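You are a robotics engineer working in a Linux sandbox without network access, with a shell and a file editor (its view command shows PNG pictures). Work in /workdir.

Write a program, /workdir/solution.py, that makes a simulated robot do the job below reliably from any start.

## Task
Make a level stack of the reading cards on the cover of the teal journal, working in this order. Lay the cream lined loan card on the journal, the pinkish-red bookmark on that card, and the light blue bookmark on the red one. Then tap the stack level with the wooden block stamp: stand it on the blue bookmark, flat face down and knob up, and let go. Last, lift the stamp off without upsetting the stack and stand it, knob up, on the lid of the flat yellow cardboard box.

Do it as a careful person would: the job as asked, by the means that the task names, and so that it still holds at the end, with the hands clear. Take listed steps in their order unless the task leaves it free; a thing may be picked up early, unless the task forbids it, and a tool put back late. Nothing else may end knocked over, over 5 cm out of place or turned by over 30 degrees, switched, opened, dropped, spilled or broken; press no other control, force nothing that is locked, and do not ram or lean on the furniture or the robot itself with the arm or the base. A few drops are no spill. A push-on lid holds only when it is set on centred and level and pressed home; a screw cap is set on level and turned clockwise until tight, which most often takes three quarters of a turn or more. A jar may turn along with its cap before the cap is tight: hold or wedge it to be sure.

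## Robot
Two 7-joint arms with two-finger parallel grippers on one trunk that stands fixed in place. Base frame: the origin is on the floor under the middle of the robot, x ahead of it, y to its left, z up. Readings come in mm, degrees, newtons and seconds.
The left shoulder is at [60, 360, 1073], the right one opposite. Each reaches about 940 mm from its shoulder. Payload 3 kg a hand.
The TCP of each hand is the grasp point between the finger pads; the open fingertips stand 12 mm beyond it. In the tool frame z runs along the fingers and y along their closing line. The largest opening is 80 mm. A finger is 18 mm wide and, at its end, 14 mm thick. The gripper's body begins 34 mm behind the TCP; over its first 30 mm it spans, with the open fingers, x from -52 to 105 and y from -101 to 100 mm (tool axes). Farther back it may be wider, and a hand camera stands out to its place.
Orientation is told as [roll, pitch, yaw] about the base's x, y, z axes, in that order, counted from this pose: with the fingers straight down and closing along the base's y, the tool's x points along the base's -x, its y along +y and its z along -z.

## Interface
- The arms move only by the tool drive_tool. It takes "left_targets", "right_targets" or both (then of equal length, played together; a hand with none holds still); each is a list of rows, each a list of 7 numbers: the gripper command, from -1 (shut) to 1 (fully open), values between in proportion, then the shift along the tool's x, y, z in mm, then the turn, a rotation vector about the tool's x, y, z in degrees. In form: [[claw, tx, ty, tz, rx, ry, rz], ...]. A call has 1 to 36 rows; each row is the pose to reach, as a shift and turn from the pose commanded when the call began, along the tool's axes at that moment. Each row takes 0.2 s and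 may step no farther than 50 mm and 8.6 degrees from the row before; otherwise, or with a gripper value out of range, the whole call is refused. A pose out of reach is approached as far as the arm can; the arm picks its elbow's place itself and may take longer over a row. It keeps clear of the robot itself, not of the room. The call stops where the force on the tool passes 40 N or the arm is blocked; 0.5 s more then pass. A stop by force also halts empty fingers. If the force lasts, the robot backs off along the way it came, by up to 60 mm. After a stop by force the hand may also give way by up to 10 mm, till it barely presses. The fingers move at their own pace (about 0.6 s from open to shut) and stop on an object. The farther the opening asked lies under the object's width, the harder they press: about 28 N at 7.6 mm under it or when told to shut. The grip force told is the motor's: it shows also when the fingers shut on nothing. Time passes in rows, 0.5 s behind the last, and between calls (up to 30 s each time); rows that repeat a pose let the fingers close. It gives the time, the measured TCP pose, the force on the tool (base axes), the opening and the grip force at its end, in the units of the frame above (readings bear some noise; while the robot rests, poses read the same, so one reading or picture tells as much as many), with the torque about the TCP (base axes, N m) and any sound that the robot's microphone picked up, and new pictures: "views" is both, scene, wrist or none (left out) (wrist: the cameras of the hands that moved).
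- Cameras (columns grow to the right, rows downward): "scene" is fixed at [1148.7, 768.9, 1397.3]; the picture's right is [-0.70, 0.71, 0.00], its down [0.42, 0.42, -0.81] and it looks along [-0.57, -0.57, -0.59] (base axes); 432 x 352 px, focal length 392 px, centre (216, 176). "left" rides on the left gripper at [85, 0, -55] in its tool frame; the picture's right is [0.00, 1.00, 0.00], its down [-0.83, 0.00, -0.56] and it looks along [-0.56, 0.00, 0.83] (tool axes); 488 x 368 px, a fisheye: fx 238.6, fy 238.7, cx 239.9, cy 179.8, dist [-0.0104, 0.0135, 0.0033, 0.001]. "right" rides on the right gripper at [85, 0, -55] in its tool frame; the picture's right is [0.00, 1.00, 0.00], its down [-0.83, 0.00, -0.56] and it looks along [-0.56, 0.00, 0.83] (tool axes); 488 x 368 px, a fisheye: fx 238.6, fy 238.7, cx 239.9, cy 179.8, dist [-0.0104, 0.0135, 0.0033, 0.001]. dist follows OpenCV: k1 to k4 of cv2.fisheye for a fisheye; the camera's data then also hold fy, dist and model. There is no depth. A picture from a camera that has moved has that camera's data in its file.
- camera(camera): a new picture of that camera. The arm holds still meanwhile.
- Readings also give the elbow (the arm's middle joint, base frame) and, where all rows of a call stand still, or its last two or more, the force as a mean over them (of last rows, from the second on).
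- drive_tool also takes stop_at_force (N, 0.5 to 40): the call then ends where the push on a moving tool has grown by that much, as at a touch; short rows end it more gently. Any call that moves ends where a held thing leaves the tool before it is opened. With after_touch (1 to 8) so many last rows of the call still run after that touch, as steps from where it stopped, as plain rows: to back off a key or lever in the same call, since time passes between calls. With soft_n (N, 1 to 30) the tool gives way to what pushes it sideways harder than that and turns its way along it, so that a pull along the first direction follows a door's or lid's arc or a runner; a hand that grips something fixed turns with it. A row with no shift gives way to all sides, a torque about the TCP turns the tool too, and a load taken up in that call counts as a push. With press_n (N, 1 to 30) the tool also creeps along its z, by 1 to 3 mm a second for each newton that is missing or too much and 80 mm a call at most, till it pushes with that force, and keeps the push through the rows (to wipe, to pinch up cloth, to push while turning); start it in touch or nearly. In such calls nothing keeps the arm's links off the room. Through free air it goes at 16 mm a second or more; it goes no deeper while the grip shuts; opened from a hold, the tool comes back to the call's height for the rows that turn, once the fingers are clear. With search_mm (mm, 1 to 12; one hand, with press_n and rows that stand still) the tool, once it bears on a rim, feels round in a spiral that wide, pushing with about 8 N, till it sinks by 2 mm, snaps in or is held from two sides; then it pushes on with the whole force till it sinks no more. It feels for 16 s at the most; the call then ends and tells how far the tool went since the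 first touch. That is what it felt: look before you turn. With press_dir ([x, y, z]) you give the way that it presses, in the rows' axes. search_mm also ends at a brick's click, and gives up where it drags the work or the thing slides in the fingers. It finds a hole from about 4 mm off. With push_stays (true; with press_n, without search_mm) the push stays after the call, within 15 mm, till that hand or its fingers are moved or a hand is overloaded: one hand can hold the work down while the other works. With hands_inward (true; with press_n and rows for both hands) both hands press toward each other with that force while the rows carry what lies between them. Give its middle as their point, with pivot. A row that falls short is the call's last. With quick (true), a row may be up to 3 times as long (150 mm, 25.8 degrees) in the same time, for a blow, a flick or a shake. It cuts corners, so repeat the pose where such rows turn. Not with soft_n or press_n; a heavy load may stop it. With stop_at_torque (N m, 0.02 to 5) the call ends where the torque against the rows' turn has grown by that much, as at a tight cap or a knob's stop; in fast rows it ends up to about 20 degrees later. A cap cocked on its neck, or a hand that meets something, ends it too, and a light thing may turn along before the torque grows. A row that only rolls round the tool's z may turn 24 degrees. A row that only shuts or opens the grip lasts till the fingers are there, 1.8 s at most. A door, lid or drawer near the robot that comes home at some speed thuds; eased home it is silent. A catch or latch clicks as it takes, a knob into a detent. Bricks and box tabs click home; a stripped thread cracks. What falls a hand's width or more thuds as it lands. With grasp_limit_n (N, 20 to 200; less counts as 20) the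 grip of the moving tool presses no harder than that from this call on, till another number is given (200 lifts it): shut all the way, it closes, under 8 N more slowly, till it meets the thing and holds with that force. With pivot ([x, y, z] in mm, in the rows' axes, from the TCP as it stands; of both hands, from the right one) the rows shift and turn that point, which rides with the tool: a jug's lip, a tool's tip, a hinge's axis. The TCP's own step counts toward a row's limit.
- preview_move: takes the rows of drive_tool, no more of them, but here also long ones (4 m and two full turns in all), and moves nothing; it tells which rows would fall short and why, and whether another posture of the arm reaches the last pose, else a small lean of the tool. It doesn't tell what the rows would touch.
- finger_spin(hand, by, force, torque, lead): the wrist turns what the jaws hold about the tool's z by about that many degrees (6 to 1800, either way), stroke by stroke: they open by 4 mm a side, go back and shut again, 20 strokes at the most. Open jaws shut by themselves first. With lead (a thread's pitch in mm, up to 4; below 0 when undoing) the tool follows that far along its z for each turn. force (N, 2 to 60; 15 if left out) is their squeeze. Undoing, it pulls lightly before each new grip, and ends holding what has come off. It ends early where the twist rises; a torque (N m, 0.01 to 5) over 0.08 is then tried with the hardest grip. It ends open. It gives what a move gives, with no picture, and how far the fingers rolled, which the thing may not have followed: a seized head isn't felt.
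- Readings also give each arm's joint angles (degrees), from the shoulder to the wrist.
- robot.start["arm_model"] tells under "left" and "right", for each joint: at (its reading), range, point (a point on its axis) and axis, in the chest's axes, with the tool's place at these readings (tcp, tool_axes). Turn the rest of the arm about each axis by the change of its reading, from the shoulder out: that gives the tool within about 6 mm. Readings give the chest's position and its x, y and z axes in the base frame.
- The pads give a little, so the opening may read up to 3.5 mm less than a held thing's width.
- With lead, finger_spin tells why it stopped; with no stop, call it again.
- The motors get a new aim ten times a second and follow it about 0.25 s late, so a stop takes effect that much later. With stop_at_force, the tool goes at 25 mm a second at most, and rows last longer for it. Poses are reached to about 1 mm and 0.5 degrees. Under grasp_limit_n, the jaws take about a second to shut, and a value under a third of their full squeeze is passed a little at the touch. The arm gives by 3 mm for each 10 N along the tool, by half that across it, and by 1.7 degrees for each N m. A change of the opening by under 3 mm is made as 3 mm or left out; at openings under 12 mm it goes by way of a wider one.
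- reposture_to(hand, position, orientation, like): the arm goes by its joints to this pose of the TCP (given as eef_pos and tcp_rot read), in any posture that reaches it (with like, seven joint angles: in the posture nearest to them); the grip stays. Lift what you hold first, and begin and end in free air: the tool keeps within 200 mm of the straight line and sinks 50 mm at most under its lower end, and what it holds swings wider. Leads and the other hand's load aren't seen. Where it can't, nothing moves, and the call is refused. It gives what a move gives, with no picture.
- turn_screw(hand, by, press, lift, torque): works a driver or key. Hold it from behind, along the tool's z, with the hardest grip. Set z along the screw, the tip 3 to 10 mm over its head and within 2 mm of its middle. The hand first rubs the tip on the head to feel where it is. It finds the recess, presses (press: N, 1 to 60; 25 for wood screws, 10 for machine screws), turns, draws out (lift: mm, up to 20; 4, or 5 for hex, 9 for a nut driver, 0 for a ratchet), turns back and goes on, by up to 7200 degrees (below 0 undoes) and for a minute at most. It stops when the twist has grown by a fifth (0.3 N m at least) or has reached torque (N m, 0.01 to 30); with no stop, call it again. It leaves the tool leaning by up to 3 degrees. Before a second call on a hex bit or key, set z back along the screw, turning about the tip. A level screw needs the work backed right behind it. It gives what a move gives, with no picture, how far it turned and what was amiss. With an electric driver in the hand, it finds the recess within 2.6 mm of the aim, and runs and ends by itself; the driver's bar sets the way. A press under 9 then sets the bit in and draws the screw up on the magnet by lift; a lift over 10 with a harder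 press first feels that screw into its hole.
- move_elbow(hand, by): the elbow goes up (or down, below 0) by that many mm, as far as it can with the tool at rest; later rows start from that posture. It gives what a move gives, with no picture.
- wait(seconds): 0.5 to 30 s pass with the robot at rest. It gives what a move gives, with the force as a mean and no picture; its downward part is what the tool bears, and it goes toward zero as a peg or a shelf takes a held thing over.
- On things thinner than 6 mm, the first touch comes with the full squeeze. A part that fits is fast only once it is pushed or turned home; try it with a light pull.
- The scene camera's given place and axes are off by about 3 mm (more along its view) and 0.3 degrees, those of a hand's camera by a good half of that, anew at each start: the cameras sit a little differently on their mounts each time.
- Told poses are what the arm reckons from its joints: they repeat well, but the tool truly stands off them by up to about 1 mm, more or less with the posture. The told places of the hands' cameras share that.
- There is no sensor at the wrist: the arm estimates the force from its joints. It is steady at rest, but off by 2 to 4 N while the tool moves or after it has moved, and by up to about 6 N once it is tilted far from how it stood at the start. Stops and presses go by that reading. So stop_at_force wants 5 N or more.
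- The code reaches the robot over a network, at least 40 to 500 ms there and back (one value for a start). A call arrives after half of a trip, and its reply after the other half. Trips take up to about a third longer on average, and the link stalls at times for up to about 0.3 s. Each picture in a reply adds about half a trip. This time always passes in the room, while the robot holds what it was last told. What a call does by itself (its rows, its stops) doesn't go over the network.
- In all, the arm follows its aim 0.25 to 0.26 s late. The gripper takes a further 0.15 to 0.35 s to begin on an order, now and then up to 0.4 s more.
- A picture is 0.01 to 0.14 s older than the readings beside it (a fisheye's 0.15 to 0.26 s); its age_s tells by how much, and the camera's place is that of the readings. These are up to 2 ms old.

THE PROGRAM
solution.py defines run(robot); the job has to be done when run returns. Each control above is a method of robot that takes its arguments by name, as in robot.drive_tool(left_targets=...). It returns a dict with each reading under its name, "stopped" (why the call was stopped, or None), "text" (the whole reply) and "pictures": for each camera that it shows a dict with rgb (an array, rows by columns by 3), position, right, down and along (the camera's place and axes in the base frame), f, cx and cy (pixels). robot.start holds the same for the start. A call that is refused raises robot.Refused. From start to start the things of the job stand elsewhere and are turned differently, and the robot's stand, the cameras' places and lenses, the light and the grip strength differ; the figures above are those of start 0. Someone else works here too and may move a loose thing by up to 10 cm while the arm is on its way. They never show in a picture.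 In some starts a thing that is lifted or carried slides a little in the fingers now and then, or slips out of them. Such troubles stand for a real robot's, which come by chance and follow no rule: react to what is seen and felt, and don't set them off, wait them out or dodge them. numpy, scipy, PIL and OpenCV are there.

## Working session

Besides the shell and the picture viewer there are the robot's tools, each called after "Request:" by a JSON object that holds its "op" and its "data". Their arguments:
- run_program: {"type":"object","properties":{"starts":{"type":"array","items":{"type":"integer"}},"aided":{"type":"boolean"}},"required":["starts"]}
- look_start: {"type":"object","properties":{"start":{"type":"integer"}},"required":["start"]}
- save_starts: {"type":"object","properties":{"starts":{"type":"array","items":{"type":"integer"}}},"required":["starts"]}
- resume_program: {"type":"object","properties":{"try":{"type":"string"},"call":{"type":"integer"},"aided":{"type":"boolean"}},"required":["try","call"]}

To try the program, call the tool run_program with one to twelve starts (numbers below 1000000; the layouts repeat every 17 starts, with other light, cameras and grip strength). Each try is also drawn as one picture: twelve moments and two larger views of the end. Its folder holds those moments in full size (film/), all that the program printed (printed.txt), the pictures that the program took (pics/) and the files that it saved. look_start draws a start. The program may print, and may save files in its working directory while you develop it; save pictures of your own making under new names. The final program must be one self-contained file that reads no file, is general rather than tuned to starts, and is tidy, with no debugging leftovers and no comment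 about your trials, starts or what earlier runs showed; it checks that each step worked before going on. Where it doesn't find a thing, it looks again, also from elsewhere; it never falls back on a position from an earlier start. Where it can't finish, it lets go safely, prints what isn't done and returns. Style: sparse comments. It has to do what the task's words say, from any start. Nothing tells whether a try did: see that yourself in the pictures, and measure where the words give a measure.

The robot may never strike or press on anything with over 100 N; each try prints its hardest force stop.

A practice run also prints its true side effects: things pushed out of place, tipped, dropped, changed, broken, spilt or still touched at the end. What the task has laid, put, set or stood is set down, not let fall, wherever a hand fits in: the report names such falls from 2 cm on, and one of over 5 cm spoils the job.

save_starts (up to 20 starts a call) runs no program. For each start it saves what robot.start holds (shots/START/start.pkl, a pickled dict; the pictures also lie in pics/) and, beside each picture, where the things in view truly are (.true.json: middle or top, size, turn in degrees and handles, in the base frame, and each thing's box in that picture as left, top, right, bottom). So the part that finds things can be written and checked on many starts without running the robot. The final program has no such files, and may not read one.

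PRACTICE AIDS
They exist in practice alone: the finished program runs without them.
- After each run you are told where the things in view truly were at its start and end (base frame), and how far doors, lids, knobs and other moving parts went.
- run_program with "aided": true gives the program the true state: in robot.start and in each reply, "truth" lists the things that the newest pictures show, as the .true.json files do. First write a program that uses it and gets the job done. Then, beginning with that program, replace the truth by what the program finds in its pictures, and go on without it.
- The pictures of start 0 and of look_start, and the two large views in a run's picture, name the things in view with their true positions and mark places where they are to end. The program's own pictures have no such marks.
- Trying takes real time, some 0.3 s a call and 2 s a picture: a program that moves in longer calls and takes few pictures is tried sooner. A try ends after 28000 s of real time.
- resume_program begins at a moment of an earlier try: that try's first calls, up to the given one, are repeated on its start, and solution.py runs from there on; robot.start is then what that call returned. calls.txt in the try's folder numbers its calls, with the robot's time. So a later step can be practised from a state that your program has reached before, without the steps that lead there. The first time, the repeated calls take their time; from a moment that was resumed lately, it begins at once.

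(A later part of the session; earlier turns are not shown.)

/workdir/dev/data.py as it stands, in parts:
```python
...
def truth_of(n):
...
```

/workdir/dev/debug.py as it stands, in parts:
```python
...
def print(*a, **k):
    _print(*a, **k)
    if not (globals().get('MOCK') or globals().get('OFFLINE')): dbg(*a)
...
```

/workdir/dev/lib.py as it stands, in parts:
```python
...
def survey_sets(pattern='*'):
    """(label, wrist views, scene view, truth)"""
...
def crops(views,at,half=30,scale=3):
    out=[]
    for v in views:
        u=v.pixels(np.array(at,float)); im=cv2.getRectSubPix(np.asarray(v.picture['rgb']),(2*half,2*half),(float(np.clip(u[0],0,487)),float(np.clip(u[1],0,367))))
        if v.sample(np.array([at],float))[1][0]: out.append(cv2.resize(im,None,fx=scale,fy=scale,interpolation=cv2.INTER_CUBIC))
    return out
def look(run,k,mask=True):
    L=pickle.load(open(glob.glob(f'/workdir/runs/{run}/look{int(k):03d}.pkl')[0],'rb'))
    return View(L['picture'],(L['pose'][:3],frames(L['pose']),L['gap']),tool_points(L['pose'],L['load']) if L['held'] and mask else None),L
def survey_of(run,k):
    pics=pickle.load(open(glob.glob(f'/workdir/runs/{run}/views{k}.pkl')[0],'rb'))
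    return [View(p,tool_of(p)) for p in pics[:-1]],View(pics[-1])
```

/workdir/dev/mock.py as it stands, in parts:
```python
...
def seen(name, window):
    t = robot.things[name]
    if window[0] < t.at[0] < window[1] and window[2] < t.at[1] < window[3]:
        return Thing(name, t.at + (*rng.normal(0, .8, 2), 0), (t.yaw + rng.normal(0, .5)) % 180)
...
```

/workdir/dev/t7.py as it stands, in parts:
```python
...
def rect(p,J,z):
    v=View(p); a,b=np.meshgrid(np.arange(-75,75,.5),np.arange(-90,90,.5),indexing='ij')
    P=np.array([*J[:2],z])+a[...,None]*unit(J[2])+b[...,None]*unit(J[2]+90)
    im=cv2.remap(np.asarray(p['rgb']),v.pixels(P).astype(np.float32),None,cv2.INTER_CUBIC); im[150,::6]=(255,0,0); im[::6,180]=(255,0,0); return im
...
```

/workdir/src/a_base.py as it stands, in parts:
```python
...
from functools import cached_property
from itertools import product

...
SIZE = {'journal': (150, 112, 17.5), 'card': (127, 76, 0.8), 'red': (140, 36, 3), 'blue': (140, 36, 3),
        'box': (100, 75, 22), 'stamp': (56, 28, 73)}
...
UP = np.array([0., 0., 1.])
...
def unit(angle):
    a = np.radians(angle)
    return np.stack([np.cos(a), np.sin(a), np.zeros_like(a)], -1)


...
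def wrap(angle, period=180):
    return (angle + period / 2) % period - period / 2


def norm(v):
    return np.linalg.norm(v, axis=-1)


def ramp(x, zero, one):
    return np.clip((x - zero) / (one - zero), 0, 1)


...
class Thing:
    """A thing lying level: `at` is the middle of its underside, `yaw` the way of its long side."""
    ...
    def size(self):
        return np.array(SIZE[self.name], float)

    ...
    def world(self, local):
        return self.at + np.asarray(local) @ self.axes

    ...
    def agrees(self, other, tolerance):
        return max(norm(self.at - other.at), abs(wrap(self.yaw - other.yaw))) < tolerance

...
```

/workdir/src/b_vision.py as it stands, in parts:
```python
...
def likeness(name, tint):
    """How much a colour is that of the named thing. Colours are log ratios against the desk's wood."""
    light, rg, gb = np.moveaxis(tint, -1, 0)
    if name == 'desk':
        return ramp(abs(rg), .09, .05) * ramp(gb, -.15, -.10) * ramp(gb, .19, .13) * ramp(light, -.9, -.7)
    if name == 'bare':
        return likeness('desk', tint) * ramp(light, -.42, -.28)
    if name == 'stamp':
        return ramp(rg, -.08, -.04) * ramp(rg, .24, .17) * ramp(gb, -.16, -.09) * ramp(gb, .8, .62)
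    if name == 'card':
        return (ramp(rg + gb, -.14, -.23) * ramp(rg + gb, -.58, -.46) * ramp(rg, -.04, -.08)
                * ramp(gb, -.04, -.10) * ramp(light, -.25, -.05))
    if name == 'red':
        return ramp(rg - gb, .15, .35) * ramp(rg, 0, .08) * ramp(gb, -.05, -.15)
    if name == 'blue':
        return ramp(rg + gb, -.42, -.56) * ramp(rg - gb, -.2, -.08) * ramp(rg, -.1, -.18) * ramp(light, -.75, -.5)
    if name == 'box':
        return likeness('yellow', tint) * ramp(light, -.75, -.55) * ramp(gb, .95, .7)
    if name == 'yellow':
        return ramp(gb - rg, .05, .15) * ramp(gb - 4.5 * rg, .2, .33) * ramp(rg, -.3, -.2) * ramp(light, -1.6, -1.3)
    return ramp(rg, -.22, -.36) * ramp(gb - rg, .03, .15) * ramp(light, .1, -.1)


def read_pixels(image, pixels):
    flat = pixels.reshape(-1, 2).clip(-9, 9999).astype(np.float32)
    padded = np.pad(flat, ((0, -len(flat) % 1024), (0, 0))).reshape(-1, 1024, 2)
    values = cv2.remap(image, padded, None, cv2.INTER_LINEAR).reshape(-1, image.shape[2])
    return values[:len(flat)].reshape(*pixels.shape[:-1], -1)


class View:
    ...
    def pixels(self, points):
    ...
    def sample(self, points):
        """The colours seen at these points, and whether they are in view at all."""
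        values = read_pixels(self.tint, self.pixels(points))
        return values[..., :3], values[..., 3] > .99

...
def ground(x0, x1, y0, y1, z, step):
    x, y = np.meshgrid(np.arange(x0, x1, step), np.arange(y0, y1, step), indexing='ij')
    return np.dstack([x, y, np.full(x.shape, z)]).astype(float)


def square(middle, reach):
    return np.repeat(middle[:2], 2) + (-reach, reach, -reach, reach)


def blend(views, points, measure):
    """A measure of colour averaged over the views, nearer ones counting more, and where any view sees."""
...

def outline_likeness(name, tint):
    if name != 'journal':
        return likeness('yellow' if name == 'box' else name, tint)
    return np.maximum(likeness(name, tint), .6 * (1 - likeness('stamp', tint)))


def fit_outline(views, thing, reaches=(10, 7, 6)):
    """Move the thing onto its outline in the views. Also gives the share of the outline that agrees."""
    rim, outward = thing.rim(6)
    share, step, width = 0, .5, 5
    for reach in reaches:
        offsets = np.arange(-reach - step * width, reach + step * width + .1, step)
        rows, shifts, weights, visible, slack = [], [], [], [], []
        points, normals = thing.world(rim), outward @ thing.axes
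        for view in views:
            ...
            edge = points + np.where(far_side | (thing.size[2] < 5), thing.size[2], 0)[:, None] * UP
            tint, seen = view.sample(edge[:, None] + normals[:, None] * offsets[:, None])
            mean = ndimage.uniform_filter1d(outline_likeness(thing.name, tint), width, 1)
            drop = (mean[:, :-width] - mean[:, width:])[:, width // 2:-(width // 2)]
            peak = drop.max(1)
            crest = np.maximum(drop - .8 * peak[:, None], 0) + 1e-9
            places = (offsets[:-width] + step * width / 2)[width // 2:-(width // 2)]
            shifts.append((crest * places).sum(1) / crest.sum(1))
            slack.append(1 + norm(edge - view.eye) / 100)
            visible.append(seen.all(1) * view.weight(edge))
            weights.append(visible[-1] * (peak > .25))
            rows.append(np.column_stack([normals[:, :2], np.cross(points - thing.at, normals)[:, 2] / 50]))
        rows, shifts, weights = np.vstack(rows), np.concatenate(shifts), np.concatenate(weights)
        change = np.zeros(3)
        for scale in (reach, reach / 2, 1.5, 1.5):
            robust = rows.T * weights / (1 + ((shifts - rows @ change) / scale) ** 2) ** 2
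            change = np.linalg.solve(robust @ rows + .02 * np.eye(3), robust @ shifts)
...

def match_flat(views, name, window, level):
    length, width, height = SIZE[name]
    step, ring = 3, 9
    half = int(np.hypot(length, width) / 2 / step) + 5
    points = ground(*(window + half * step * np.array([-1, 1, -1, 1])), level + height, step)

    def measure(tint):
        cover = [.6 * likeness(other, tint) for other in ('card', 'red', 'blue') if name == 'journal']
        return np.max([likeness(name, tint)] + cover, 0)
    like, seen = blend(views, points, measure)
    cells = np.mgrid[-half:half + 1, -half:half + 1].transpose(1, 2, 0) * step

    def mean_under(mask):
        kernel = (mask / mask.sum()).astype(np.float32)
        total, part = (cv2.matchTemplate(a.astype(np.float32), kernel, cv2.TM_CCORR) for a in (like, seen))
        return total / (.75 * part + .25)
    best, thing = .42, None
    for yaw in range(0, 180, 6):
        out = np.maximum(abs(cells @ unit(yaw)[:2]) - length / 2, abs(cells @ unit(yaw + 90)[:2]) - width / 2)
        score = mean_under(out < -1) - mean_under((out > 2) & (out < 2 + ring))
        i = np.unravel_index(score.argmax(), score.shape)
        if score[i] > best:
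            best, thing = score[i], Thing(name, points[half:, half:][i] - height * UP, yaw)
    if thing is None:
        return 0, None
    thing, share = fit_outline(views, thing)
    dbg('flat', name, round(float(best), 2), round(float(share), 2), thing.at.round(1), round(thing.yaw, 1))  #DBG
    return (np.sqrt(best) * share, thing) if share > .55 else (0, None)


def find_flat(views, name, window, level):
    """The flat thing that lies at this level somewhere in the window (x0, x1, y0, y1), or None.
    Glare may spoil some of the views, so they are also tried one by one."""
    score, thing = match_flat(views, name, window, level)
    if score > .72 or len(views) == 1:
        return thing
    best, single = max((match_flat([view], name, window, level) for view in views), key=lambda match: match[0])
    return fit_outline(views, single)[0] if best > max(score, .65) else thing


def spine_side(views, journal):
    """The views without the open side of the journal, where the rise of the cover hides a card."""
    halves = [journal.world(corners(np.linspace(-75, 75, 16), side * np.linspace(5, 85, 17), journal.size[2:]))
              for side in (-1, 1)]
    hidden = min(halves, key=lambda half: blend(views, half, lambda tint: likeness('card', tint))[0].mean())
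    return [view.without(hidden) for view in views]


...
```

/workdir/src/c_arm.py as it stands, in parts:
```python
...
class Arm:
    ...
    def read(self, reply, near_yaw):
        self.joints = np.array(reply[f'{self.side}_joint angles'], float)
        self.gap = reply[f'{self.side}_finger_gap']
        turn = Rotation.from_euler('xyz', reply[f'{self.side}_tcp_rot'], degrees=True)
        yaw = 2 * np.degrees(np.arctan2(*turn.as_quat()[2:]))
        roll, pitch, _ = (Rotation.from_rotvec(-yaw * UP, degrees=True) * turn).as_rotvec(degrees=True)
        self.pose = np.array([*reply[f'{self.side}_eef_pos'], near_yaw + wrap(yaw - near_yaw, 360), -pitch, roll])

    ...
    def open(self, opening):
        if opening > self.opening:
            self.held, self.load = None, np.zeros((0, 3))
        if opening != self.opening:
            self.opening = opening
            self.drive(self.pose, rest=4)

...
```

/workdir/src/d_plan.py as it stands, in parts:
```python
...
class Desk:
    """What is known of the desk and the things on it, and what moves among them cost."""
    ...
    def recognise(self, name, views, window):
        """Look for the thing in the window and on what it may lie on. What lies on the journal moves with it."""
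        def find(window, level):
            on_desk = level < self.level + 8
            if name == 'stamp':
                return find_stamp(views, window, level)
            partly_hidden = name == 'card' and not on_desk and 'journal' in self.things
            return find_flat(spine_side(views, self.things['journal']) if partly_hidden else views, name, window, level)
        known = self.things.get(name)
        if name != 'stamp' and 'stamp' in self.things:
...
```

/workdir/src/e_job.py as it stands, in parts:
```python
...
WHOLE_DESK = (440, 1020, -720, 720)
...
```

View /workdir/dev/o.png

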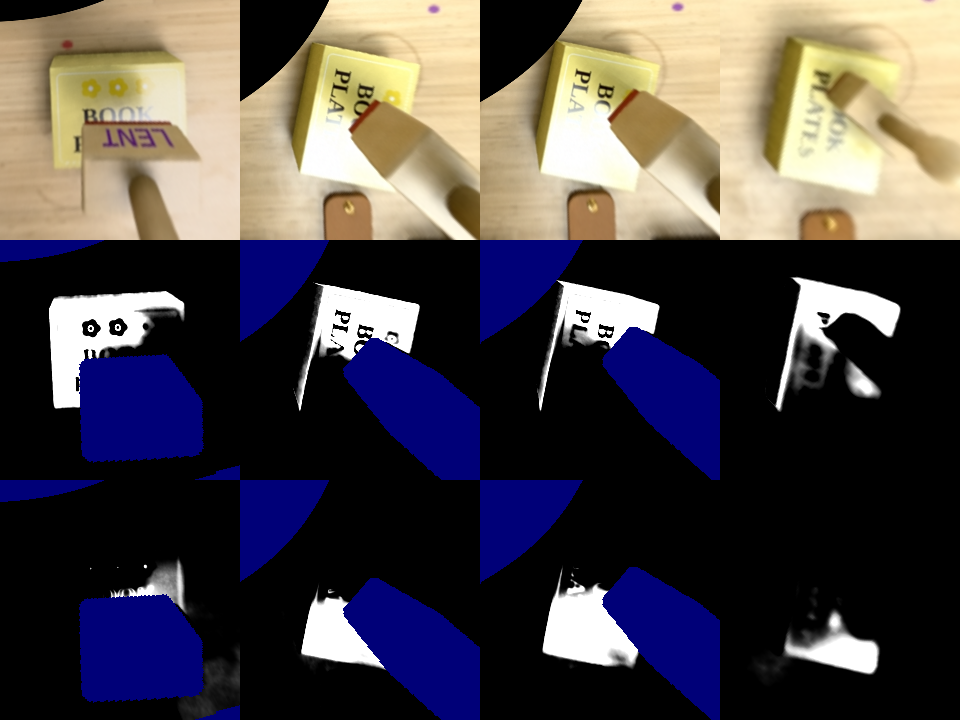

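```bash
cd /workdir && cat > dev/t17.py <<'P'
"""Box / journal in every close look against the truth: python3 dev/t17.py PATTERN name"""
exec(open('/workdir/dev/lib.py').read()); import re
got=[]; dbg=lambda *a: got.append(a); name=sys.argv[2]; errs=[]; miss=0
for run in sorted(glob.glob(f'/workdir/runs/{sys.argv[1]}')):
    text=open(run+('/log.txt' if glob.glob(run+'/log.txt') else '/printed.txt')).read()
    T=truth_of(int(run.split('start')[1]))[name]; true=Thing(name,np.array([*T[0],760.]),T[1]); stamp=None
    stamps={int(k):np.array(a.split(),float) for k,s,a in re.findall(r'\[(\d+) \d+s\] stamp (\S+) \[(.*?)\]',text) if float(s)>.4 and len(a.split())==4}
    for f in sorted(glob.glob(run+'/look*.pkl')):
        k=int(f[-7:-4]); L=pickle.load(open(f,'rb'))
        if norm(L['pose'][:2]-T[0])>100: continue
        v,L=look(run.split('/')[-1],k)
        ks=[j for j in stamps if j<=k]; d=Desk(760.,(np.array([500,0,760.]),0)); d.things[name]=Thing(name,true.at+(2,2,0),true.yaw+1)
        if ks and L['held']!='stamp': s=stamps[max(ks)]; d.things['stamp']=Thing('stamp',s[:3],s[3])
        got.clear(); ok=d.recognise(name,[v],square(true.at,130)); t=d.things[name]
        e=(norm(t.at-true.at),abs(wrap(t.yaw-true.yaw)))
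        if not ok or e[0]>7 or e[1]>4: print(run[-2:],k,'held',L['held'],ok and np.round(e,1),[g[2:4] for g in got][:3]); miss+=1
        else: errs.append(e)
print(name,len(errs),'ok',miss,'bad; errors',np.percentile(errs,[50,95,100],axis=0).round(1).T)
P
export OMP_NUM_THREADS=1; python3 dev/t17.py '0[01][82]*' box > /tmp/a.txt & python3 dev/t17.py '0[01][82]*' journal; wait; cat /tmp/a.txt
```

```text
Traceback (most recent call last):
  File "/workdir/dev/t17.py", line 7, in <module>
    stamps={int(k):np.array(a.split(),float) for k,s,a in re.findall(r'\[(\d+) \d+s\] stamp (\S+) \[(.*?)\]',text) if float(s)>.4 and len(a.split())==4}
                                                                                                                      ~~~~~^^^
ValueError: could not convert string to float: '[((0.72),'
Traceback (most recent call last):
  File "/workdir/dev/t17.py", line 7, in <module>
    stamps={int(k):np.array(a.split(),float) for k,s,a in re.findall(r'\[(\d+) \d+s\] stamp (\S+) \[(.*?)\]',text) if float(s)>.4 and len(a.split())==4}
                                                                                                                      ~~~~~^^^
ValueError: could not convert string to float: '[((0.72),'
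```

```bash
cd /workdir && grep -m2 "\] stamp" runs/008_start27/printed.txt; python3 - <<'P'
s=open('/workdir/dev/t17.py').read()
s=s.replace(r"stamp (\S+) \[(.*?)\]',text) if float(s)>.4 and len(a.split())==4}", r"stamp ([\d.]+) \[(.*?)\]',text) if float(s)>.4 and len(a.split())==4}")
open('/workdir/dev/t17.py','w').write(s)
P
export OMP_NUM_THREADS=1; python3 dev/t17.py '0[01][82]*' box > /tmp/a.txt & python3 dev/t17.py '0[01][82]*' journal; wait; cat /tmp/a.txt
```

```text
[19 23s] stamp [((0.72), [822.0, 100.0]), ((0.31), [847.0, -531.0]), ((0.29), [855.0, -489.0])]
[24 49s] stamp [((0.72), [824.0, 98.0]), ((0.36), [795.0, 99.0]), ((0.34), [933.0, 262.0])]
33 153 held None [7.4 1.9] [(0.57, 0.74)]
33 155 held None [7.  0.8] [(0.59, 0.91)]
38 115 held red [8.1 0.4] [(0.68, 0.98)]
40 116 held stamp False [(0.57, 0.47)]
40 118 held stamp False [(0.61, 0.28)]
40 130 held None False [(0.64, 0.31)]
40 132 held None False [(0.61, 0.42)]
40 142 held None False [(0.64, 0.3)]
42 158 held stamp [3.4 5.1] [(0.58, 0.61)]
journal 181 ok 9 bad; errors [[2.2 4.1 6.6]
 [0.3 0.7 3.6]]
29 138 held None False [(0.56, 0.38)]
34 150 held None False [(0.52, 0.33)]
38 256 held stamp [16.3 89.2] [(0.63, 0.69)]
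38 260 held stamp [16.5 89.2] [(0.62, 0.69)]
38 264 held stamp [16.4 89.2] [(0.61, 0.69)]
40 149 held stamp [17.8 89.6] [(0.51, 0.72)]
40 151 held stamp [17.6 89.7] [(0.42, 0.64)]
40 158 held None False []
40 160 held None False []
box 61 ok 9 bad; errors [[2.9 6.  6.6]
 [0.4 0.7 1. ]]
```

```bash
cd /workdir && cat > dev/rect.py <<'P'
"""python3 dev/rect.py NAME RUN:K ...: rectified close looks with likeness maps"""
exec(open('/workdir/dev/lib.py').read())
rows=[]; name=sys.argv[1]
for a in sys.argv[2:]:
    run,k=a.split(':'); v,L=look('*_start'+run if run!='28' else '008_start28',k); T=truth_of(int(run))[name]; at=np.array([*T[0],760+SIZE[name][2]])
    pts=ground(*square(at,110),at[2],1); tint,seen=v.sample(pts)
    rgb=read_pixels(np.asarray(v.picture['rgb'],np.float32),v.pixels(pts))
    g=lambda a:np.dstack([a*255,a*255,np.where(seen,a*255,120)])
    rows.append(np.vstack([rgb,g(outline_likeness(name,tint)*seen)]))
Image.fromarray(np.hstack(rows).astype(np.uint8)).save('/workdir/dev/o.png')
P
OMP_NUM_THREADS=1 python3 dev/rect.py journal 40:116 40:118 40:130 40:142 42:158 38:115
```

```text
(no output)
```

View /workdir/dev/o.png

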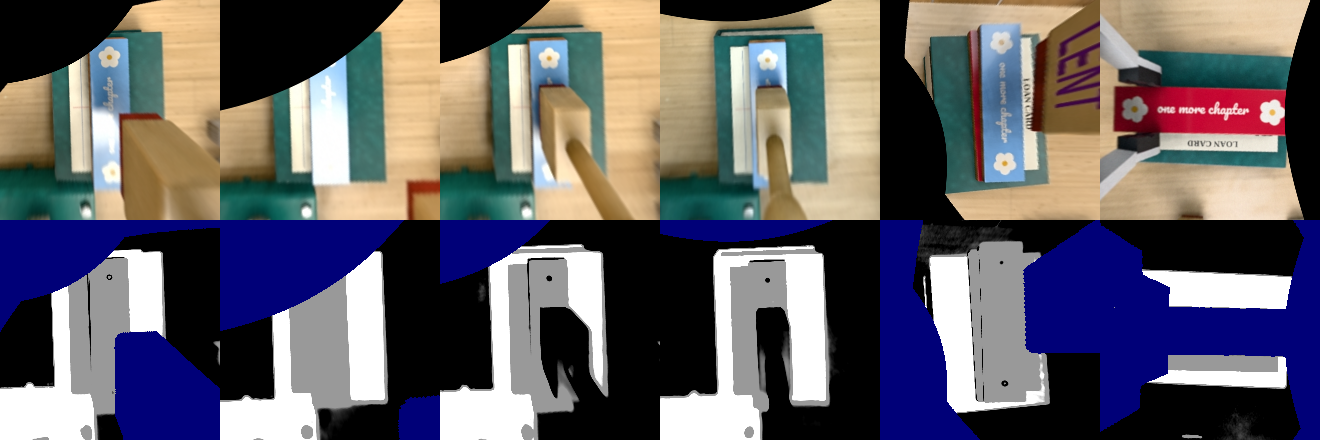

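```bash
cd /workdir && cat > /tmp/t.py <<'P'
exec(open('/workdir/dev/lib.py').read())
dbg=lambda *a:None
for name in ('journal','box'):
  res={}
  for run in sorted(glob.glob('/workdir/runs/0[01][82]*')):
    T=truth_of(int(run.split('start')[1]))[name]; th=Thing(name,np.array([*T[0],760.]),T[1])
    for f in sorted(glob.glob(run+'/look*.pkl')):
        L=pickle.load(open(f,'rb'))
        if norm(L['pose'][:2]-T[0])>100: continue
        view,L=look(run.split('/')[-1],int(f[-7:-4]))
        rim,outw=th.rim(6); points,normals=th.world(rim),outw@th.axes
        far=((view.eye-points)*normals).sum(1)<0; edge=points+np.where(far,th.size[2],0)[:,None]*UP
        off=np.arange(-12,12.1,.5); tint,seen=view.sample(edge[:,None]+normals[:,None]*off[:,None])
        m=ndimage.uniform_filter1d(outline_likeness(name,tint),5,1); d=m[:,:-5]-m[:,5:]; sh=off[d.argmax(1)]+1.25; ok=seen.all(1)&(d.max(1)>.4)
        for o in ((1,0),(-1,0),(0,1),(0,-1)):
            k=ok&(outw[:,0]==o[0])&(outw[:,1]==o[1])
            if k.sum()>5: res.setdefault((o,bool(far[k][0])),[]).append(np.median(sh[k]))
  for k in sorted(res): print(name,k,len(res[k]),np.percentile(res[k],[10,50,90]).round(1))
P
OMP_NUM_THREADS=1 python3 /tmp/t.py; grep -h -A12 'hand-bound' shots/{0,6,4}/pics/000_scene.true.json | tr -d ' \n' | grep -o '"size":[^]]*]'
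```

```text
journal ((-1, 0), False) 57 [-0.8  1.2  2.8]
journal ((-1, 0), True) 105 [0.2 2.2 4.6]
journal ((0, -1), False) 52 [-1.8 -0.2  2.2]
journal ((0, -1), True) 134 [-1.2  0.8  2.8]
journal ((0, 1), False) 20 [-0.8  0.8  2.4]
journal ((0, 1), True) 169 [-1.3  0.2  3.2]
journal ((1, 0), False) 53 [0.4 2.2 3.2]
journal ((1, 0), True) 109 [-0.8  2.5  4.2]
box ((-1, 0), False) 23 [-0.2  1.2  2.2]
box ((-1, 0), True) 38 [-2.6  1.8  3.1]
box ((0, -1), False) 20 [-2.4  0.1  4. ]
box ((0, -1), True) 37 [-4.  -0.8  3.1]
box ((0, 1), False) 29 [-2.2  0.8  4.8]
box ((0, 1), True) 35 [-2.2  1.2  4.7]
box ((1, 0), False) 20 [-1.1  1.   3.3]
box ((1, 0), True) 32 [-2.8 -0.2  2.2]
"size":[127.0,76.0,1.0]
"size":[112.0,150.0,18.0]
"size":[140.0,36.0,3.0]
"size":[140.0,36.0,3.0]
"size":[56.0,28.0,73.0]
"size":[100.0,75.0,22.0]
"size":[90.0,24.0,23.0]
"size":[127.0,76.0,1.0]
"size":[112.0,150.0,18.0]
"size":[140.0,36.0,3.0]
"size":[140.0,36.0,3.0]
"size":[56.0,28.0,73.0]
"size":[100.0,75.0,22.0]
"size":[90.0,24.0,23.0]
"size":[90.0,24.0,23.0]
"size":[90.0,24.0,23.0]
"size":[58.0,58.0,7.0]
"size":[44.0,80.0,4.0]
"size":[127.0,76.0,1.0]
"size":[112.0,150.0,18.0]
"size":[140.0,36.0,3.0]
"size":[140.0,36.0,3.0]
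"size":[56.0,28.0,73.0]
"size":[100.0,75.0,22.0]
"size":[90.0,24.0,23.0]
"size":[90.0,24.0,23.0]
"size":[90.0,24.0,23.0]
"size":[58.0,58.0,7.0]
"size":[44.0,80.0,4.0]
```

```bash
cd /workdir && cat > dev/holds.py <<'P'
"""For every hold: pick height, gaps on the way, put height, in-hand sightings."""
import re,glob,sys,numpy as np
for f in sorted(sum((glob.glob(f'/workdir/runs/{p}/{n}.txt') for p in sys.argv[1:] for n in ('printed','log')),[])):
    out=[]; cur=None; prev=None
    for l in open(f):
        h=re.search(r'in hand (\S+) (\S+) (\S+) was \[\s*(\S+)',l)
        if h and cur: cur['h']=f'{float(h[1])-float(h[4]):.0f}'
        m=re.match(r"\[(\d+) \d+s\] ([lr]) (\d+) (\{.*?\})? ?\[(.*?)\] gap ([\d.]+) F \[(.*?)\] q \[(.*?)\] ?(.*)",l)
        if not m: continue
        p=np.array(m[5].split(),float); g=float(m[6]); kind='S' if 21.5<g<27 else 'B' if 33<g<37 else 'C' if .3<g<3 else None
        if 'left the tool' in m[9]: kind=None
        if kind and not cur: cur=dict(k=kind,z=p[2],g=[g],h='')
        elif kind: cur['g'].append(g)
        elif cur:
            out.append(f"{cur['k']}{'!' if 'left the tool' in m[9] else ''} dz{prev[2]-cur['z']:.1f}"+(f" g{cur['g'][0]}>{cur['g'][-1]}" if cur['k']=='S' else f" h{cur['h']}") if cur['k']!='C' else 'C'+'!'*('left the tool' in m[9])); cur=None
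        prev=p
    if out: print(f.split('/')[-2][-3:],' | '.join(out))
P
python3 dev/holds.py '008*' '012*'
```

```text
t27 C | B dz18.6 h-1 | B dz21.4 h0 | S dz24.3 g24.5>24.5 | S dz-3.2 g23.6>23.2
t28 C | B dz18.6 h-82 | B! dz25.1 h | B dz0.0 h-1 | S dz23.9 g22.8>22.8 | S dz-2.7 g23.6>23.2
t29 C | B dz18.2 h0 | B dz21.6 h | S dz24.0 g23.0>23.0 | S dz-2.5 g24.5>24.5
t30 C | B dz18.5 h1 | B dz21.5 h-34 | S dz24.3 g23.4>23.4 | S dz-2.6 g23.1>23.1
t31 C | B dz18.4 h | B dz21.4 h-1 | S dz24.0 g24.1>24.1 | S dz-2.2 g24.1>24.1
t33 C | B dz18.5 h0 | B dz21.5 h-0 | S dz24.2 g23.6>23.6 | S dz-0.6 g22.9>22.6
t34 C | B dz18.8 h-1 | B dz21.2 h | S dz23.8 g23.0>23.0 | S dz-2.0 g23.8>23.8
t35 C | B dz18.4 h0 | B dz21.6 h-1 | S dz23.7 g23.2>23.0 | S dz-2.2 g24.3>24.3
t36 C | B dz18.5 h-0 | B dz21.4 h-0 | S dz24.6 g24.5>24.5 | S dz-2.7 g24.5>24.5
t37 C | B dz18.8 h0 | B dz21.3 h0 | S dz24.2 g23.5>23.5 | S dz-2.6 g23.7>23.5
t38 C | B dz18.7 h2 | B! dz25.2 h | B! dz25.2 h | B dz-0.4 h-0 | S dz23.7 g24.4>24.3 | S dz-24.2 g23.7>23.1 | S dz21.8 g24.4>24.4
t40 C | B dz18.5 h1 | B dz21.2 h-0 | S dz24.0 g23.8>23.4 | S dz-2.0 g24.5>24.5
t42 C | B! dz24.5 h | B dz21.5 h3 | S dz24.2 g23.1>23.1 | S dz-2.2 g24.4>24.4
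t43 C | B dz18.7 h | B! dz41.7 h-0 | S! dz25.4 g23.4>23.4 | S dz23.7 g24.1>23.9 | S! dz24.6 g23.4>23.4
```

```bash
cd /workdir && for r in 28 30; do grep -B1 "in hand" runs/008_start$r/printed.txt | sed -E 's/ +/ /g' | cut -c1-110; done; grep -n "in hand" runs/012_start42/log.txt
```

```text
[200 398s] flat red 0.49 0.73 [565.8 231.7 798.7] 7.6
[200 398s] in hand -81.6 -1.0 180.3 was [ 0. 0. 12. 180. 0. 0.]
--
[270 525s] flat blue 0.8 0.99 [645.7 241.7 802.2] 8.5
[270 525s] in hand -0.9 -0.3 179.7 was [ 0. 0. 12. 180. 0. 0.]
[105 233s] flat red 0.83 0.92 [613.3 198.6 797.3] 97.3
[105 233s] in hand 1.1 1.6 180.2 was [ 0. 0. 12. 180. 0. 0.]
--
[123 268s] flat blue 0.79 0.94 [609.9 234.8 799.8] 98.1
[123 268s] in hand -77.5 1.7 179.4 was [-43.1 0. 13.9 180. -15. 0. ]
241:[141 305s] in hand 22.9 3.0 0.9 was [20.  0. 12.  0.  0.  0.]
```

```bash
cd /workdir && cat > /tmp/t.py <<'P'
exec(open('/workdir/dev/lib.py').read())
out=[]
for k in (5,6,7):
    V,S=survey_of('012*43',k); out+=crops(V+[S],(732,-253,774),45,2)
print(len(out))
out=out[:14]; out+=[out[0]*0]*(14-len(out))
Image.fromarray(np.vstack([np.hstack(out[:7]),np.hstack(out[7:])])).save('/workdir/dev/o.png')
P
OMP_NUM_THREADS=1 python3 /tmp/t.py
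```

```text
21
```

View /workdir/dev/o.png

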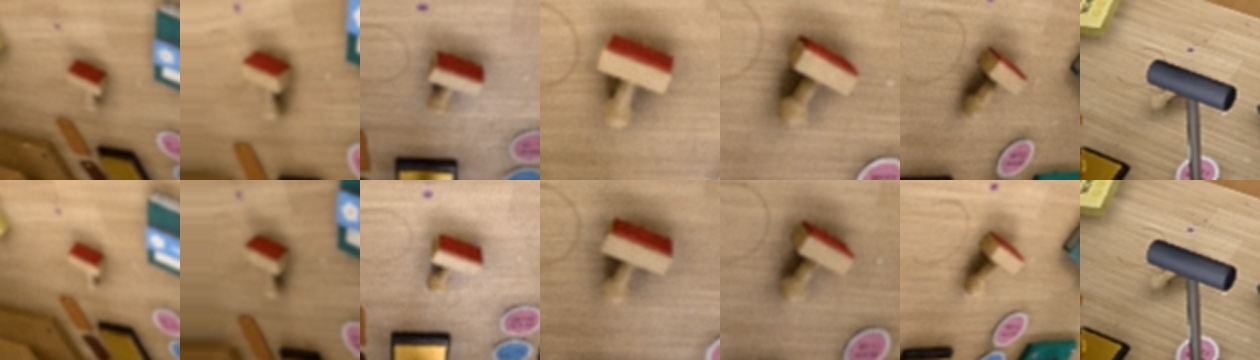

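```bash
cd /workdir && grep "^\[189 \|^\[208 " runs/012_start38/log.txt | sed -E 's/ +/ /g' | grep -v "flat blue" | cut -c1-120
```

```text
[189 385s] flat box 0.8 0.92 [ 657.8 -405.2 760.1] 92.7
[189 385s] flat journal 0.67 0.77 [645.4 169.9 760.1] 87.4
[189 385s] flat journal 0.62 0.8 [646.1 173.7 760.1] 87.8
[189 385s] flat journal 0.71 0.93 [907.4 60.5 760.1] 4.2
[189 385s] flat journal 0.7 0.93 [645. 169.8 760.1] 87.4
[189 385s] flat journal 0.62 0.82 [645.5 166.1 760.1] 87.3
[189 385s] flat journal 0.62 0.96 [647.1 185.8 760.1] 87.4
[189 385s] flat journal 0.68 0.92 [645.7 182.5 760.1] 86.9
[189 385s] flat journal 0.62 0.43 [887.7 48.4 760.1] 93.3
[189 385s] flat journal 0.65 0.16 [871.3 51.4 760.1] 99.4
[189 385s] stamp 0.51 [790. 144. 760.1 -4. ]
[189 385s] flat red 0.52 0.54 [ 904.2 -698.9 760.1] 3.4
[189 385s] flat red 0.64 0.55 [ 921.5 -703.2 760.1] 175.0
[189 385s] flat red 0.5 0.43 [1008.4 257.5 760.1] 94.6
[189 385s] flat red 0.48 0.24 [789. 291.1 760.1] 83.3
[189 385s] flat red 0.57 0.76 [1009.2 245.7 760.1] 95.7
[189 385s] flat red 0.56 0.51 [800. 355.5 760.1] 87.2
[189 385s] flat red 0.55 0.44 [790.7 309. 760.1] 85.6
[189 385s] flat red 0.57 0.41 [1019.1 284.9 760.1] 57.6
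[189 385s] flat red 0.53 0.52 [ 905.8 -698.8 760.1] 3.6
[189 385s] Setback: not found: red
[208 419s] flat box 0.89 0.99 [ 657.4 -405.5 760.1] 92.3
[208 419s] flat journal 0.69 0.83 [644.7 172.3 760.1] 87.5
[208 419s] flat journal 0.65 0.76 [645.6 168.8 760.1] 87.8
[208 419s] flat journal 0.72 0.83 [643.8 170.2 760.1] 87.8
[208 419s] flat journal 0.72 0.94 [643.4 172.1 760.1] 87.6
[208 419s] flat journal 0.68 0.91 [644.9 168.6 760.1] 87.2
[208 419s] flat journal 0.67 0.99 [645.1 181.9 760.1] 87.1
[208 419s] flat journal 0.7 0.86 [641.9 178.8 760.1] 85.1
[208 419s] flat journal 0.62 0.45 [887.7 46.3 760.1] 93.2
[208 419s] flat journal 0.64 0.37 [887.6 51.2 760.1] 95.1
[208 419s] stamp 0.53 [790. 143.5 760.1 0. ]
[208 419s] plan blue left 9.1 [ 3. 0. 14. 0. -15. 0.] 52 [645. 185. 781.] 89
[208 419s] route 1 [[399.0, 451.0, 1049.0, 0.0], [522.0, 317.0, 956.0, 45.0], [645.0, 184.0, 863.0, 91.0]] 3.0 123.0
```

```bash
cd /workdir && cp -r src /tmp/src_012 && cat > dev/ed.py <<'P'
def sub(path, old, new):
    path = '/workdir/src/' + path
    s = open(path).read(); assert s.count(old) == 1, (path, old[:60], s.count(old)); open(path, 'w').write(s.replace(old, new))
def between(path, start, end, new):
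    path = '/workdir/src/' + path
    s = open(path).read(); assert s.count(start) == 1, (start, s.count(start)); i = s.index(start); j = s.index(end, i); open(path, 'w').write(s[:i] + new + s[j:])
P
python3 - <<'P'
exec(open('/workdir/dev/ed.py').read())
sub('b_vision.py', '''    if name == 'yellow':''', '''    if name == 'glare':
        return ramp(rg, -.04, -.08) * ramp(rg, -.3, -.2) * ramp(light, -.25, -.05)
    if name == 'yellow':''')
between('b_vision.py', 'def outline_likeness', 'def fit_outline', '''def face_likeness(name, tint):
    """The thing's own colour, or less surely one that may lie over it."""
    covers = {'journal': ('card', 'red', 'blue'), 'box': ('glare',)}.get(name, ())
    return np.max([likeness(name, tint)] + [.6 * likeness(cover, tint) for cover in covers], 0)


def outline_likeness(name, tint):
    if name == 'journal':
        return np.maximum(likeness(name, tint), .6 * (1 - likeness('stamp', tint)))
    return np.maximum(face_likeness(name, tint), likeness('yellow' if name == 'box' else name, tint))


''')
sub('b_vision.py', "slack.append(1 + norm(edge - view.eye) / 100)", "slack.append(1 + norm(edge - view.eye) / 100 + thing.size[2] / 15)")
between('b_vision.py', 'def match_flat', 'def spine_side', '''def match_flat(views, name, window, level):
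    length, width, height = SIZE[name]
    step, ring = 3, 9
    half = int(np.hypot(length, width) / 2 / step) + 5
    points = ground(*(window + half * step * np.array([-1, 1, -1, 1])), level + height, step)
    like, seen = blend(views, points, lambda tint: face_likeness(name, tint))
    cells = np.mgrid[-half:half + 1, -half:half + 1].transpose(1, 2, 0) * step

    def mean_under(mask):
        kernel = (mask / mask.sum()).astype(np.float32)
        total, part = (cv2.matchTemplate(a.astype(np.float32), kernel, cv2.TM_CCORR) for a in (like, seen))
        return total / (.75 * part + .25)
    places, yaws, scores = points[half:-half, half:-half] - height * UP, np.arange(0, 180, 6), []
    for yaw in yaws:
        out = np.maximum(abs(cells @ unit(yaw)[:2]) - length / 2, abs(cells @ unit(yaw + 90)[:2]) - width / 2)
        scores.append(mean_under(out < -1) - mean_under((out > 2) & (out < 2 + ring)))
    scores, matches = np.array(scores), [(0, None)]
    for _ in range(3):
        score, (turn, *cell) = scores.max(), np.unravel_index(scores.argmax(), scores.shape)
        if score < .42:
            break
        guess = Thing(name, places[tuple(cell)], yaws[turn])
        scores[(abs(wrap(yaws - guess.yaw)) < 45)[:, None, None] & (norm(places - guess.at) < length / 2)] = 0
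        thing, share = fit_outline(views, guess)
        dbg('flat', name, round(float(score), 2), round(float(share), 2), thing.at.round(1), round(thing.yaw, 1))  #DBG
        if share > .55:
            matches.append((np.sqrt(score) * share, thing))
    return max(matches, key=lambda match: match[0])


def find_flat(views, name, window, level):
    """The flat thing that lies at this level somewhere in the window (x0, x1, y0, y1), or None.
    Glare may spoil some of the views, so two single ones that agree will also do."""
    thing = match_flat(views, name, window, level)[1]
    if thing or len(views) == 1:
        return thing
    singles = [(view, *match_flat([view], name, window, level)) for view in views]
    for (view, _, one), (other_view, _, other) in combinations([single for single in singles if single[1] > .6], 2):
        if one.agrees(other, 8):
            return fit_outline([view, other_view], one)[0]
    return None


''')
sub('a_base.py', 'from itertools import product', 'from itertools import combinations, product')
P
cat > dev/t15.py <<'P'
exec(open('/workdir/dev/lib.py').read())
got=[]; dbg=lambda *a: got.append(a)
names=sys.argv[2].split(',')
for lab,V,S,T in survey_sets(sys.argv[1]):
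    out=[]
    for name in names:
        got.clear(); s,t=match_flat(V,name,WHOLE_DESK,760.)
        good=lambda g: norm(g[4][:2]-T[name][0])<10 and abs(wrap(g[5]-T[name][1]))<8
        g=([g for g in got if good(g)] or [(0,0,0,0)])[0]; bad=max([(g[3],g[2]) for g in got if not good(g)] or [(0,0)])
        out.append('%s %.2f/%.2f e%s'%(name[:2],g[2],g[3],t and round(norm(t.at[:2]-T[name][0])))+(' rival %.2f/%.2f'%bad[::-1] if bad[0]>.5 else ''))
    print(lab[-2:],' | '.join(out).replace('0.','.'))
P
export OMP_NUM_THREADS=1; (python3 dev/t17.py '0[01][82]*' box;  python3 dev/t17.py '0[01][82]*' journal) > /tmp/a.txt & time python3 dev/t15.py '*' box,journal,card,red,blue; wait; cat /tmp/a.txt
```

```text
17 bo .63/.99 e6 | jo .93/.99 e1 | ca .97/1.00 e1 | re .83/.89 e5 rival .53/.57 | bl .91/1.00 e5
18 bo .71/.99 e3 | jo .90/1.00 e1 | ca .98/1.00 e2 | re .88/.98 e2 | bl .85/.99 e3
19 bo .78/1.00 e5 | jo .95/.88 e1 | ca .93/.91 e0 | re .80/.95 e4 rival .49/.55 | bl .86/.99 e4
20 bo .82/.98 e1 | jo .91/.93 e4 | ca .93/.94 e5 | re .87/1.00 e2 | bl .76/.95 e1
21 bo .84/.98 e1 | jo .93/1.00 e2 | ca .96/.99 e4 | re .82/.98 e3 rival .50/.53 | bl .86/.98 e2
22 bo .74/1.00 e2 | jo .97/.99 e1 | ca .98/1.00 e1 | re .89/1.00 e2 rival .50/.55 | bl .90/1.00 e3
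23 bo .71/.99 e2 | jo .75/.91 e1 | ca .95/.99 e3 | re .86/.97 e2 | bl .85/1.00 e2
24 bo .72/1.00 e2 | jo .92/.98 e2 | ca .97/1.00 e4 | re .88/.99 e2 rival .50/.57 | bl .90/1.00 e3
25 bo .77/.99 e2 | jo .94/.92 e2 | ca .97/1.00 e1 | re .91/1.00 e2 rival .52/.55 | bl .91/1.00 e1
26 bo .80/1.00 e1 | jo .92/.98 e2 | ca .95/.99 e3 | re .86/.97 e2 | bl .83/.99 e2
27 bo .77/.99 e1 rival .43/.60 | jo .94/1.00 e3 | ca .97/.99 e3 | re .87/1.00 e2 rival .50/.55 | bl .91/1.00 e2
28 bo .73/.98 e3 | jo .87/.98 e3 rival .52/.54 | ca .97/1.00 e1 | re .88/1.00 e3 rival .50/.52 | bl .86/.99 e2
29 bo .76/1.00 e2 | jo .89/.94 e2 | ca .98/1.00 e3 | re .83/.96 e2 | bl .87/.95 e3
30 bo .80/1.00 e1 | jo .94/.99 e2 | ca .99/1.00 e3 | re .87/.99 e2 | bl .81/.88 e1
31 bo .76/.99 e3 | jo .91/.98 e0 rival .56/.52 | ca .99/1.00 e1 | re .87/.98 e1 rival .52/.57 | bl .90/.99 e2
32 bo .78/.95 e3 | jo .87/.97 e1 rival .49/.63 | ca .96/1.00 e1 | re .86/1.00 e2 rival .55/.51 | bl .87/.99 e3
33 bo .79/1.00 e6 | jo .89/.97 e4 | ca .90/.93 e2 | re .88/.97 e7 | bl .88/.98 e6
34 bo .68/1.00 e2 | jo .95/.99 e2 | ca .97/1.00 e2 | re .89/.98 e1 rival .56/.55 | bl .92/1.00 e1
35 bo .77/.99 e2 | jo .94/1.00 e3 | ca .95/1.00 e2 | re .90/1.00 e2 | bl .90/1.00 e3
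36 bo .73/1.00 e1 | jo .96/.99 e3 | ca .97/1.00 e3 | re .84/.96 e2 rival .54/.57 | bl .91/1.00 e1
37 bo .80/1.00 e1 | jo .93/.97 e1 | ca .98/.99 e1 | re .86/1.00 e1 | bl .76/.98 e1
38 bo .85/.99 e4 | jo .94/.96 e1 | ca .94/.98 e1 | re .84/.94 e2 rival .53/.55 | bl .86/.99 e3
40 bo .73/.99 e2 | jo .80/.92 e2 | ca .98/1.00 e2 | re .83/.95 e3 | bl .89/1.00 e2
42 bo .76/.99 e3 | jo .92/.90 e4 | ca .94/.95 e3 | re .88/.97 e2 rival .53/.57 | bl .87/1.00 e2
43 bo .80/1.00 e4 | jo .93/.98 e3 | ca .96/.99 e1 | re .90/1.00 e2 | bl .91/1.00 e3
49 bo .67/.98 e2 | jo .88/1.00 e3 | ca .97/1.00 e2 | re .88/1.00 e1 rival .56/.58 | bl .93/1.00 e2
29 138 held None False [(0.54, 0.38)]
34 150 held None False [(0.52, 0.34)]
box 68 ok 2 bad; errors [[2.9 6.  6.6]
 [0.4 0.9 1.7]]
33 153 held None [7.4 1.9] [(0.57, 0.85)]
33 155 held None [7.  0.8] [(0.59, 0.94)]
38 115 held red [8.1 0.4] [(0.68, 0.98), (0.44, 0.37)]
40 116 held stamp [39.9  0.2] [(0.57, 0.47), (0.49, 0.21), (0.48, 0.67)]
40 130 held None [22.1  0.3] [(0.64, 0.32), (0.51, 0.67), (0.47, 0.29)]
40 132 held None [19.1  0.2] [(0.61, 0.47), (0.55, 0.36), (0.54, 0.76)]
42 158 held stamp [3.4 5.1] [(0.58, 0.65)]
journal 183 ok 7 bad; errors [[2.2 4.1 6.6]
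 [0.3 0.7 3.6]]
real	0m45.519s
user	1m1.115s
sys	0m0.798s
```

```bash
cd /workdir && cat > /tmp/t.py <<'P'
exec(open('/workdir/dev/lib.py').read())
T=truth_of(40)['journal']; th=Thing('journal',np.array([*T[0],760.]),T[1]); print(th)
for k in (116,118,130,132,142):
    v,L=look('012*40',k); print(k,L['pose'].round(),v.eye.round())
    find_flat([v],'journal',square(th.at,130),760.)
    t,s=fit_outline([v],th); print('   from truth',t.at.round(),round(s,2))
P
OMP_NUM_THREADS=1 python3 /tmp/t.py
```

```text
Thing(name='journal', at=array([784.,  87., 760.]), yaw=182.0)
116 [781.  86. 865.  32.  40.   0.] [695.  32. 853.]
[0 0s] flat journal 0.57 0.47 [921.3  17.8 760. ] 3.6
[0 0s] flat journal 0.49 0.21 [895.8  34.6 760. ] 90.8
[0 0s] flat journal 0.48 0.67 [744.2  84.1 760. ] 1.8
   from truth [782.  85. 760.] 0.78
118 [750.  86. 945.  32.  40.   0.] [664.  32. 933.]
[0 0s] flat journal 0.61 0.33 [895.1  13.5 760. ] 1.4
[0 0s] flat journal 0.57 0.87 [784.9  85.5 760. ] 2.2
[0 0s] flat journal 0.53 0.28 [910.8  32.6 760. ] 91.8
   from truth [785.  85. 760.] 0.87
130 [742.  62. 898.  31.  40.  -0.] [655.   8. 885.]
[0 0s] flat journal 0.63 0.32 [915.1  13.9 760. ] 1.2
[0 0s] flat journal 0.49 0.28 [908.   32.6 760. ] 91.0
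   from truth [782.  86. 760.] 0.84
132 [711.  61. 978.  31.  40.  -0.] [625.   8. 966.]
[0 0s] flat journal 0.61 0.47 [907.4  13.3 760. ] 0.9
[0 0s] flat journal 0.54 0.34 [909.5  31.  760. ] 92.3
[0 0s] flat journal 0.46 0.68 [764.   85.3 760. ] 2.1
   from truth [782.  86. 760.] 0.77
142 [744.  80. 904.   6.  30.  -0.] [643.  68. 909.]
[0 0s] flat journal 0.66 0.4 [906.   21.9 760. ] -3.5
[0 0s] flat journal 0.52 0.89 [783.7  87.6 760. ] 2.2
[0 0s] flat journal 0.51 0.2 [910.5  35.7 760. ] 91.2
   from truth [784.  88. 760.] 0.89
```

```bash
cd /workdir && python3 - <<'P'
exec(open('/workdir/dev/ed.py').read())
between('b_vision.py', 'def match_flat', 'def spine_side', '''def guess_flat(views, name, window, level, expected):
    """The likeliest places by colour alone, and the expected one, each with a score."""
    length, width, height = SIZE[name]
    step, ring = 3, 9
    half = int(np.hypot(length, width) / 2 / step) + 5
    points = ground(*(window + half * step * np.array([-1, 1, -1, 1])), level + height, step)
    like, seen = blend(views, points, lambda tint: face_likeness(name, tint))
    cells = np.mgrid[-half:half + 1, -half:half + 1].transpose(1, 2, 0) * step

    def mean_under(mask):
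        kernel = (mask / mask.sum()).astype(np.float32)
        total, part = (cv2.matchTemplate(a.astype(np.float32), kernel, cv2.TM_CCORR) for a in (like, seen))
        return total / (.75 * part + .25)

    def around(thing, mm, degrees):
        return (abs(wrap(yaws - thing.yaw)) < degrees)[:, None, None] & (norm(places - thing.at) < mm)
    places, yaws, scores = points[half:-half, half:-half] - height * UP, np.arange(0, 180, 6), []
    for yaw in yaws:
        out = np.maximum(abs(cells @ unit(yaw)[:2]) - length / 2, abs(cells @ unit(yaw + 90)[:2]) - width / 2)
        scores.append(mean_under(out < -1) - mean_under((out > 2) & (out < 2 + ring)))
    scores = np.array(scores)
    if expected:
        yield scores[around(expected, 6, 6)].max(initial=0) + .12, expected
    for _ in range(3):
        turn, row, column = np.unravel_index(scores.argmax(), scores.shape)
        guess = Thing(name, places[row, column], yaws[turn])
        yield scores.max(), guess
        scores[around(guess, length / 2, 45)] = 0


def match_flat(views, name, window, level, expected):
    best, match = .53, None
    for score, guess in guess_flat(views, name, window, level, expected):
        if score > .42:
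            thing, share = fit_outline(views, guess)
            dbg('flat', name, round(float(score), 2), round(float(share), 2), thing.at.round(1), round(thing.yaw, 1))  #DBG
            if np.sqrt(score) * share > best:
                best, match = np.sqrt(score) * share, thing
    return match


def find_flat(views, name, window, level, expected=None):
    """The flat thing that lies at this level somewhere in the window (x0, x1, y0, y1), or None.
    Glare may spoil some of the views, so two single ones that agree will also do."""
    thing = match_flat(views, name, window, level, expected)
    if thing or len(views) == 1:
        return thing
    singles = [(view, match_flat([view], name, window, level, expected)) for view in views]
    for (view, one), (other_view, other) in combinations(singles, 2):
        if one and other and one.agrees(other, 8):
            return fit_outline([view, other_view], one)[0]
    return None


''')
sub('d_plan.py', "return find_flat(spine_side(views, self.things['journal']) if partly_hidden else views, name, window, level)",
 "return find_flat(spine_side(views, self.things['journal']) if partly_hidden else views,\n                             name, window, level, known)")
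P
sed -i 's/got.clear(); s,t=match_flat(V,name,WHOLE_DESK,760.)/got.clear(); t=match_flat(V,name,WHOLE_DESK,760.,None)/' dev/t15.py
export OMP_NUM_THREADS=1; python3 dev/t17.py '0[01][82]*' box > /tmp/a.txt & python3 dev/t17.py '0[01][82]*' journal; wait; cat /tmp/a.txt
cat runs/012*/log.txt runs/008*/printed.txt | awk '$3=="flat" && $4=="card" {print sqrt($5)*$6, $5,$6,$9,$10}' | sort -n | head -8
```

```text
33 153 held None [7.4 1.8] [(0.64, 0.85), (0.57, 0.85)]
33 155 held None [7.  0.8] [(0.68, 0.94), (0.59, 0.94)]
42 158 held stamp [3.4 5.3] [(0.7, 0.68), (0.58, 0.65)]
journal 187 ok 3 bad; errors [[2.2 4.  6.6]
 [0.3 0.6 3.1]]
box 70 ok 0 bad; errors [[2.9 6.  6.6]
 [0.4 0.9 1.7]]
0.295161 0.45 0.44 760.1] 16.1
0.417193 0.5 0.59 760.1] 13.6
0.465927 0.53 0.64 760.1] 13.7
0.751319 0.8 0.84 777.8] 64.8
0.751542 0.84 0.82 778.2] 36.3
0.760263 0.8 0.85 777.5] 113.4
0.779038 0.84 0.85 777.9] 3.5
0.783661 0.85 0.85 777.9] 8.0
```

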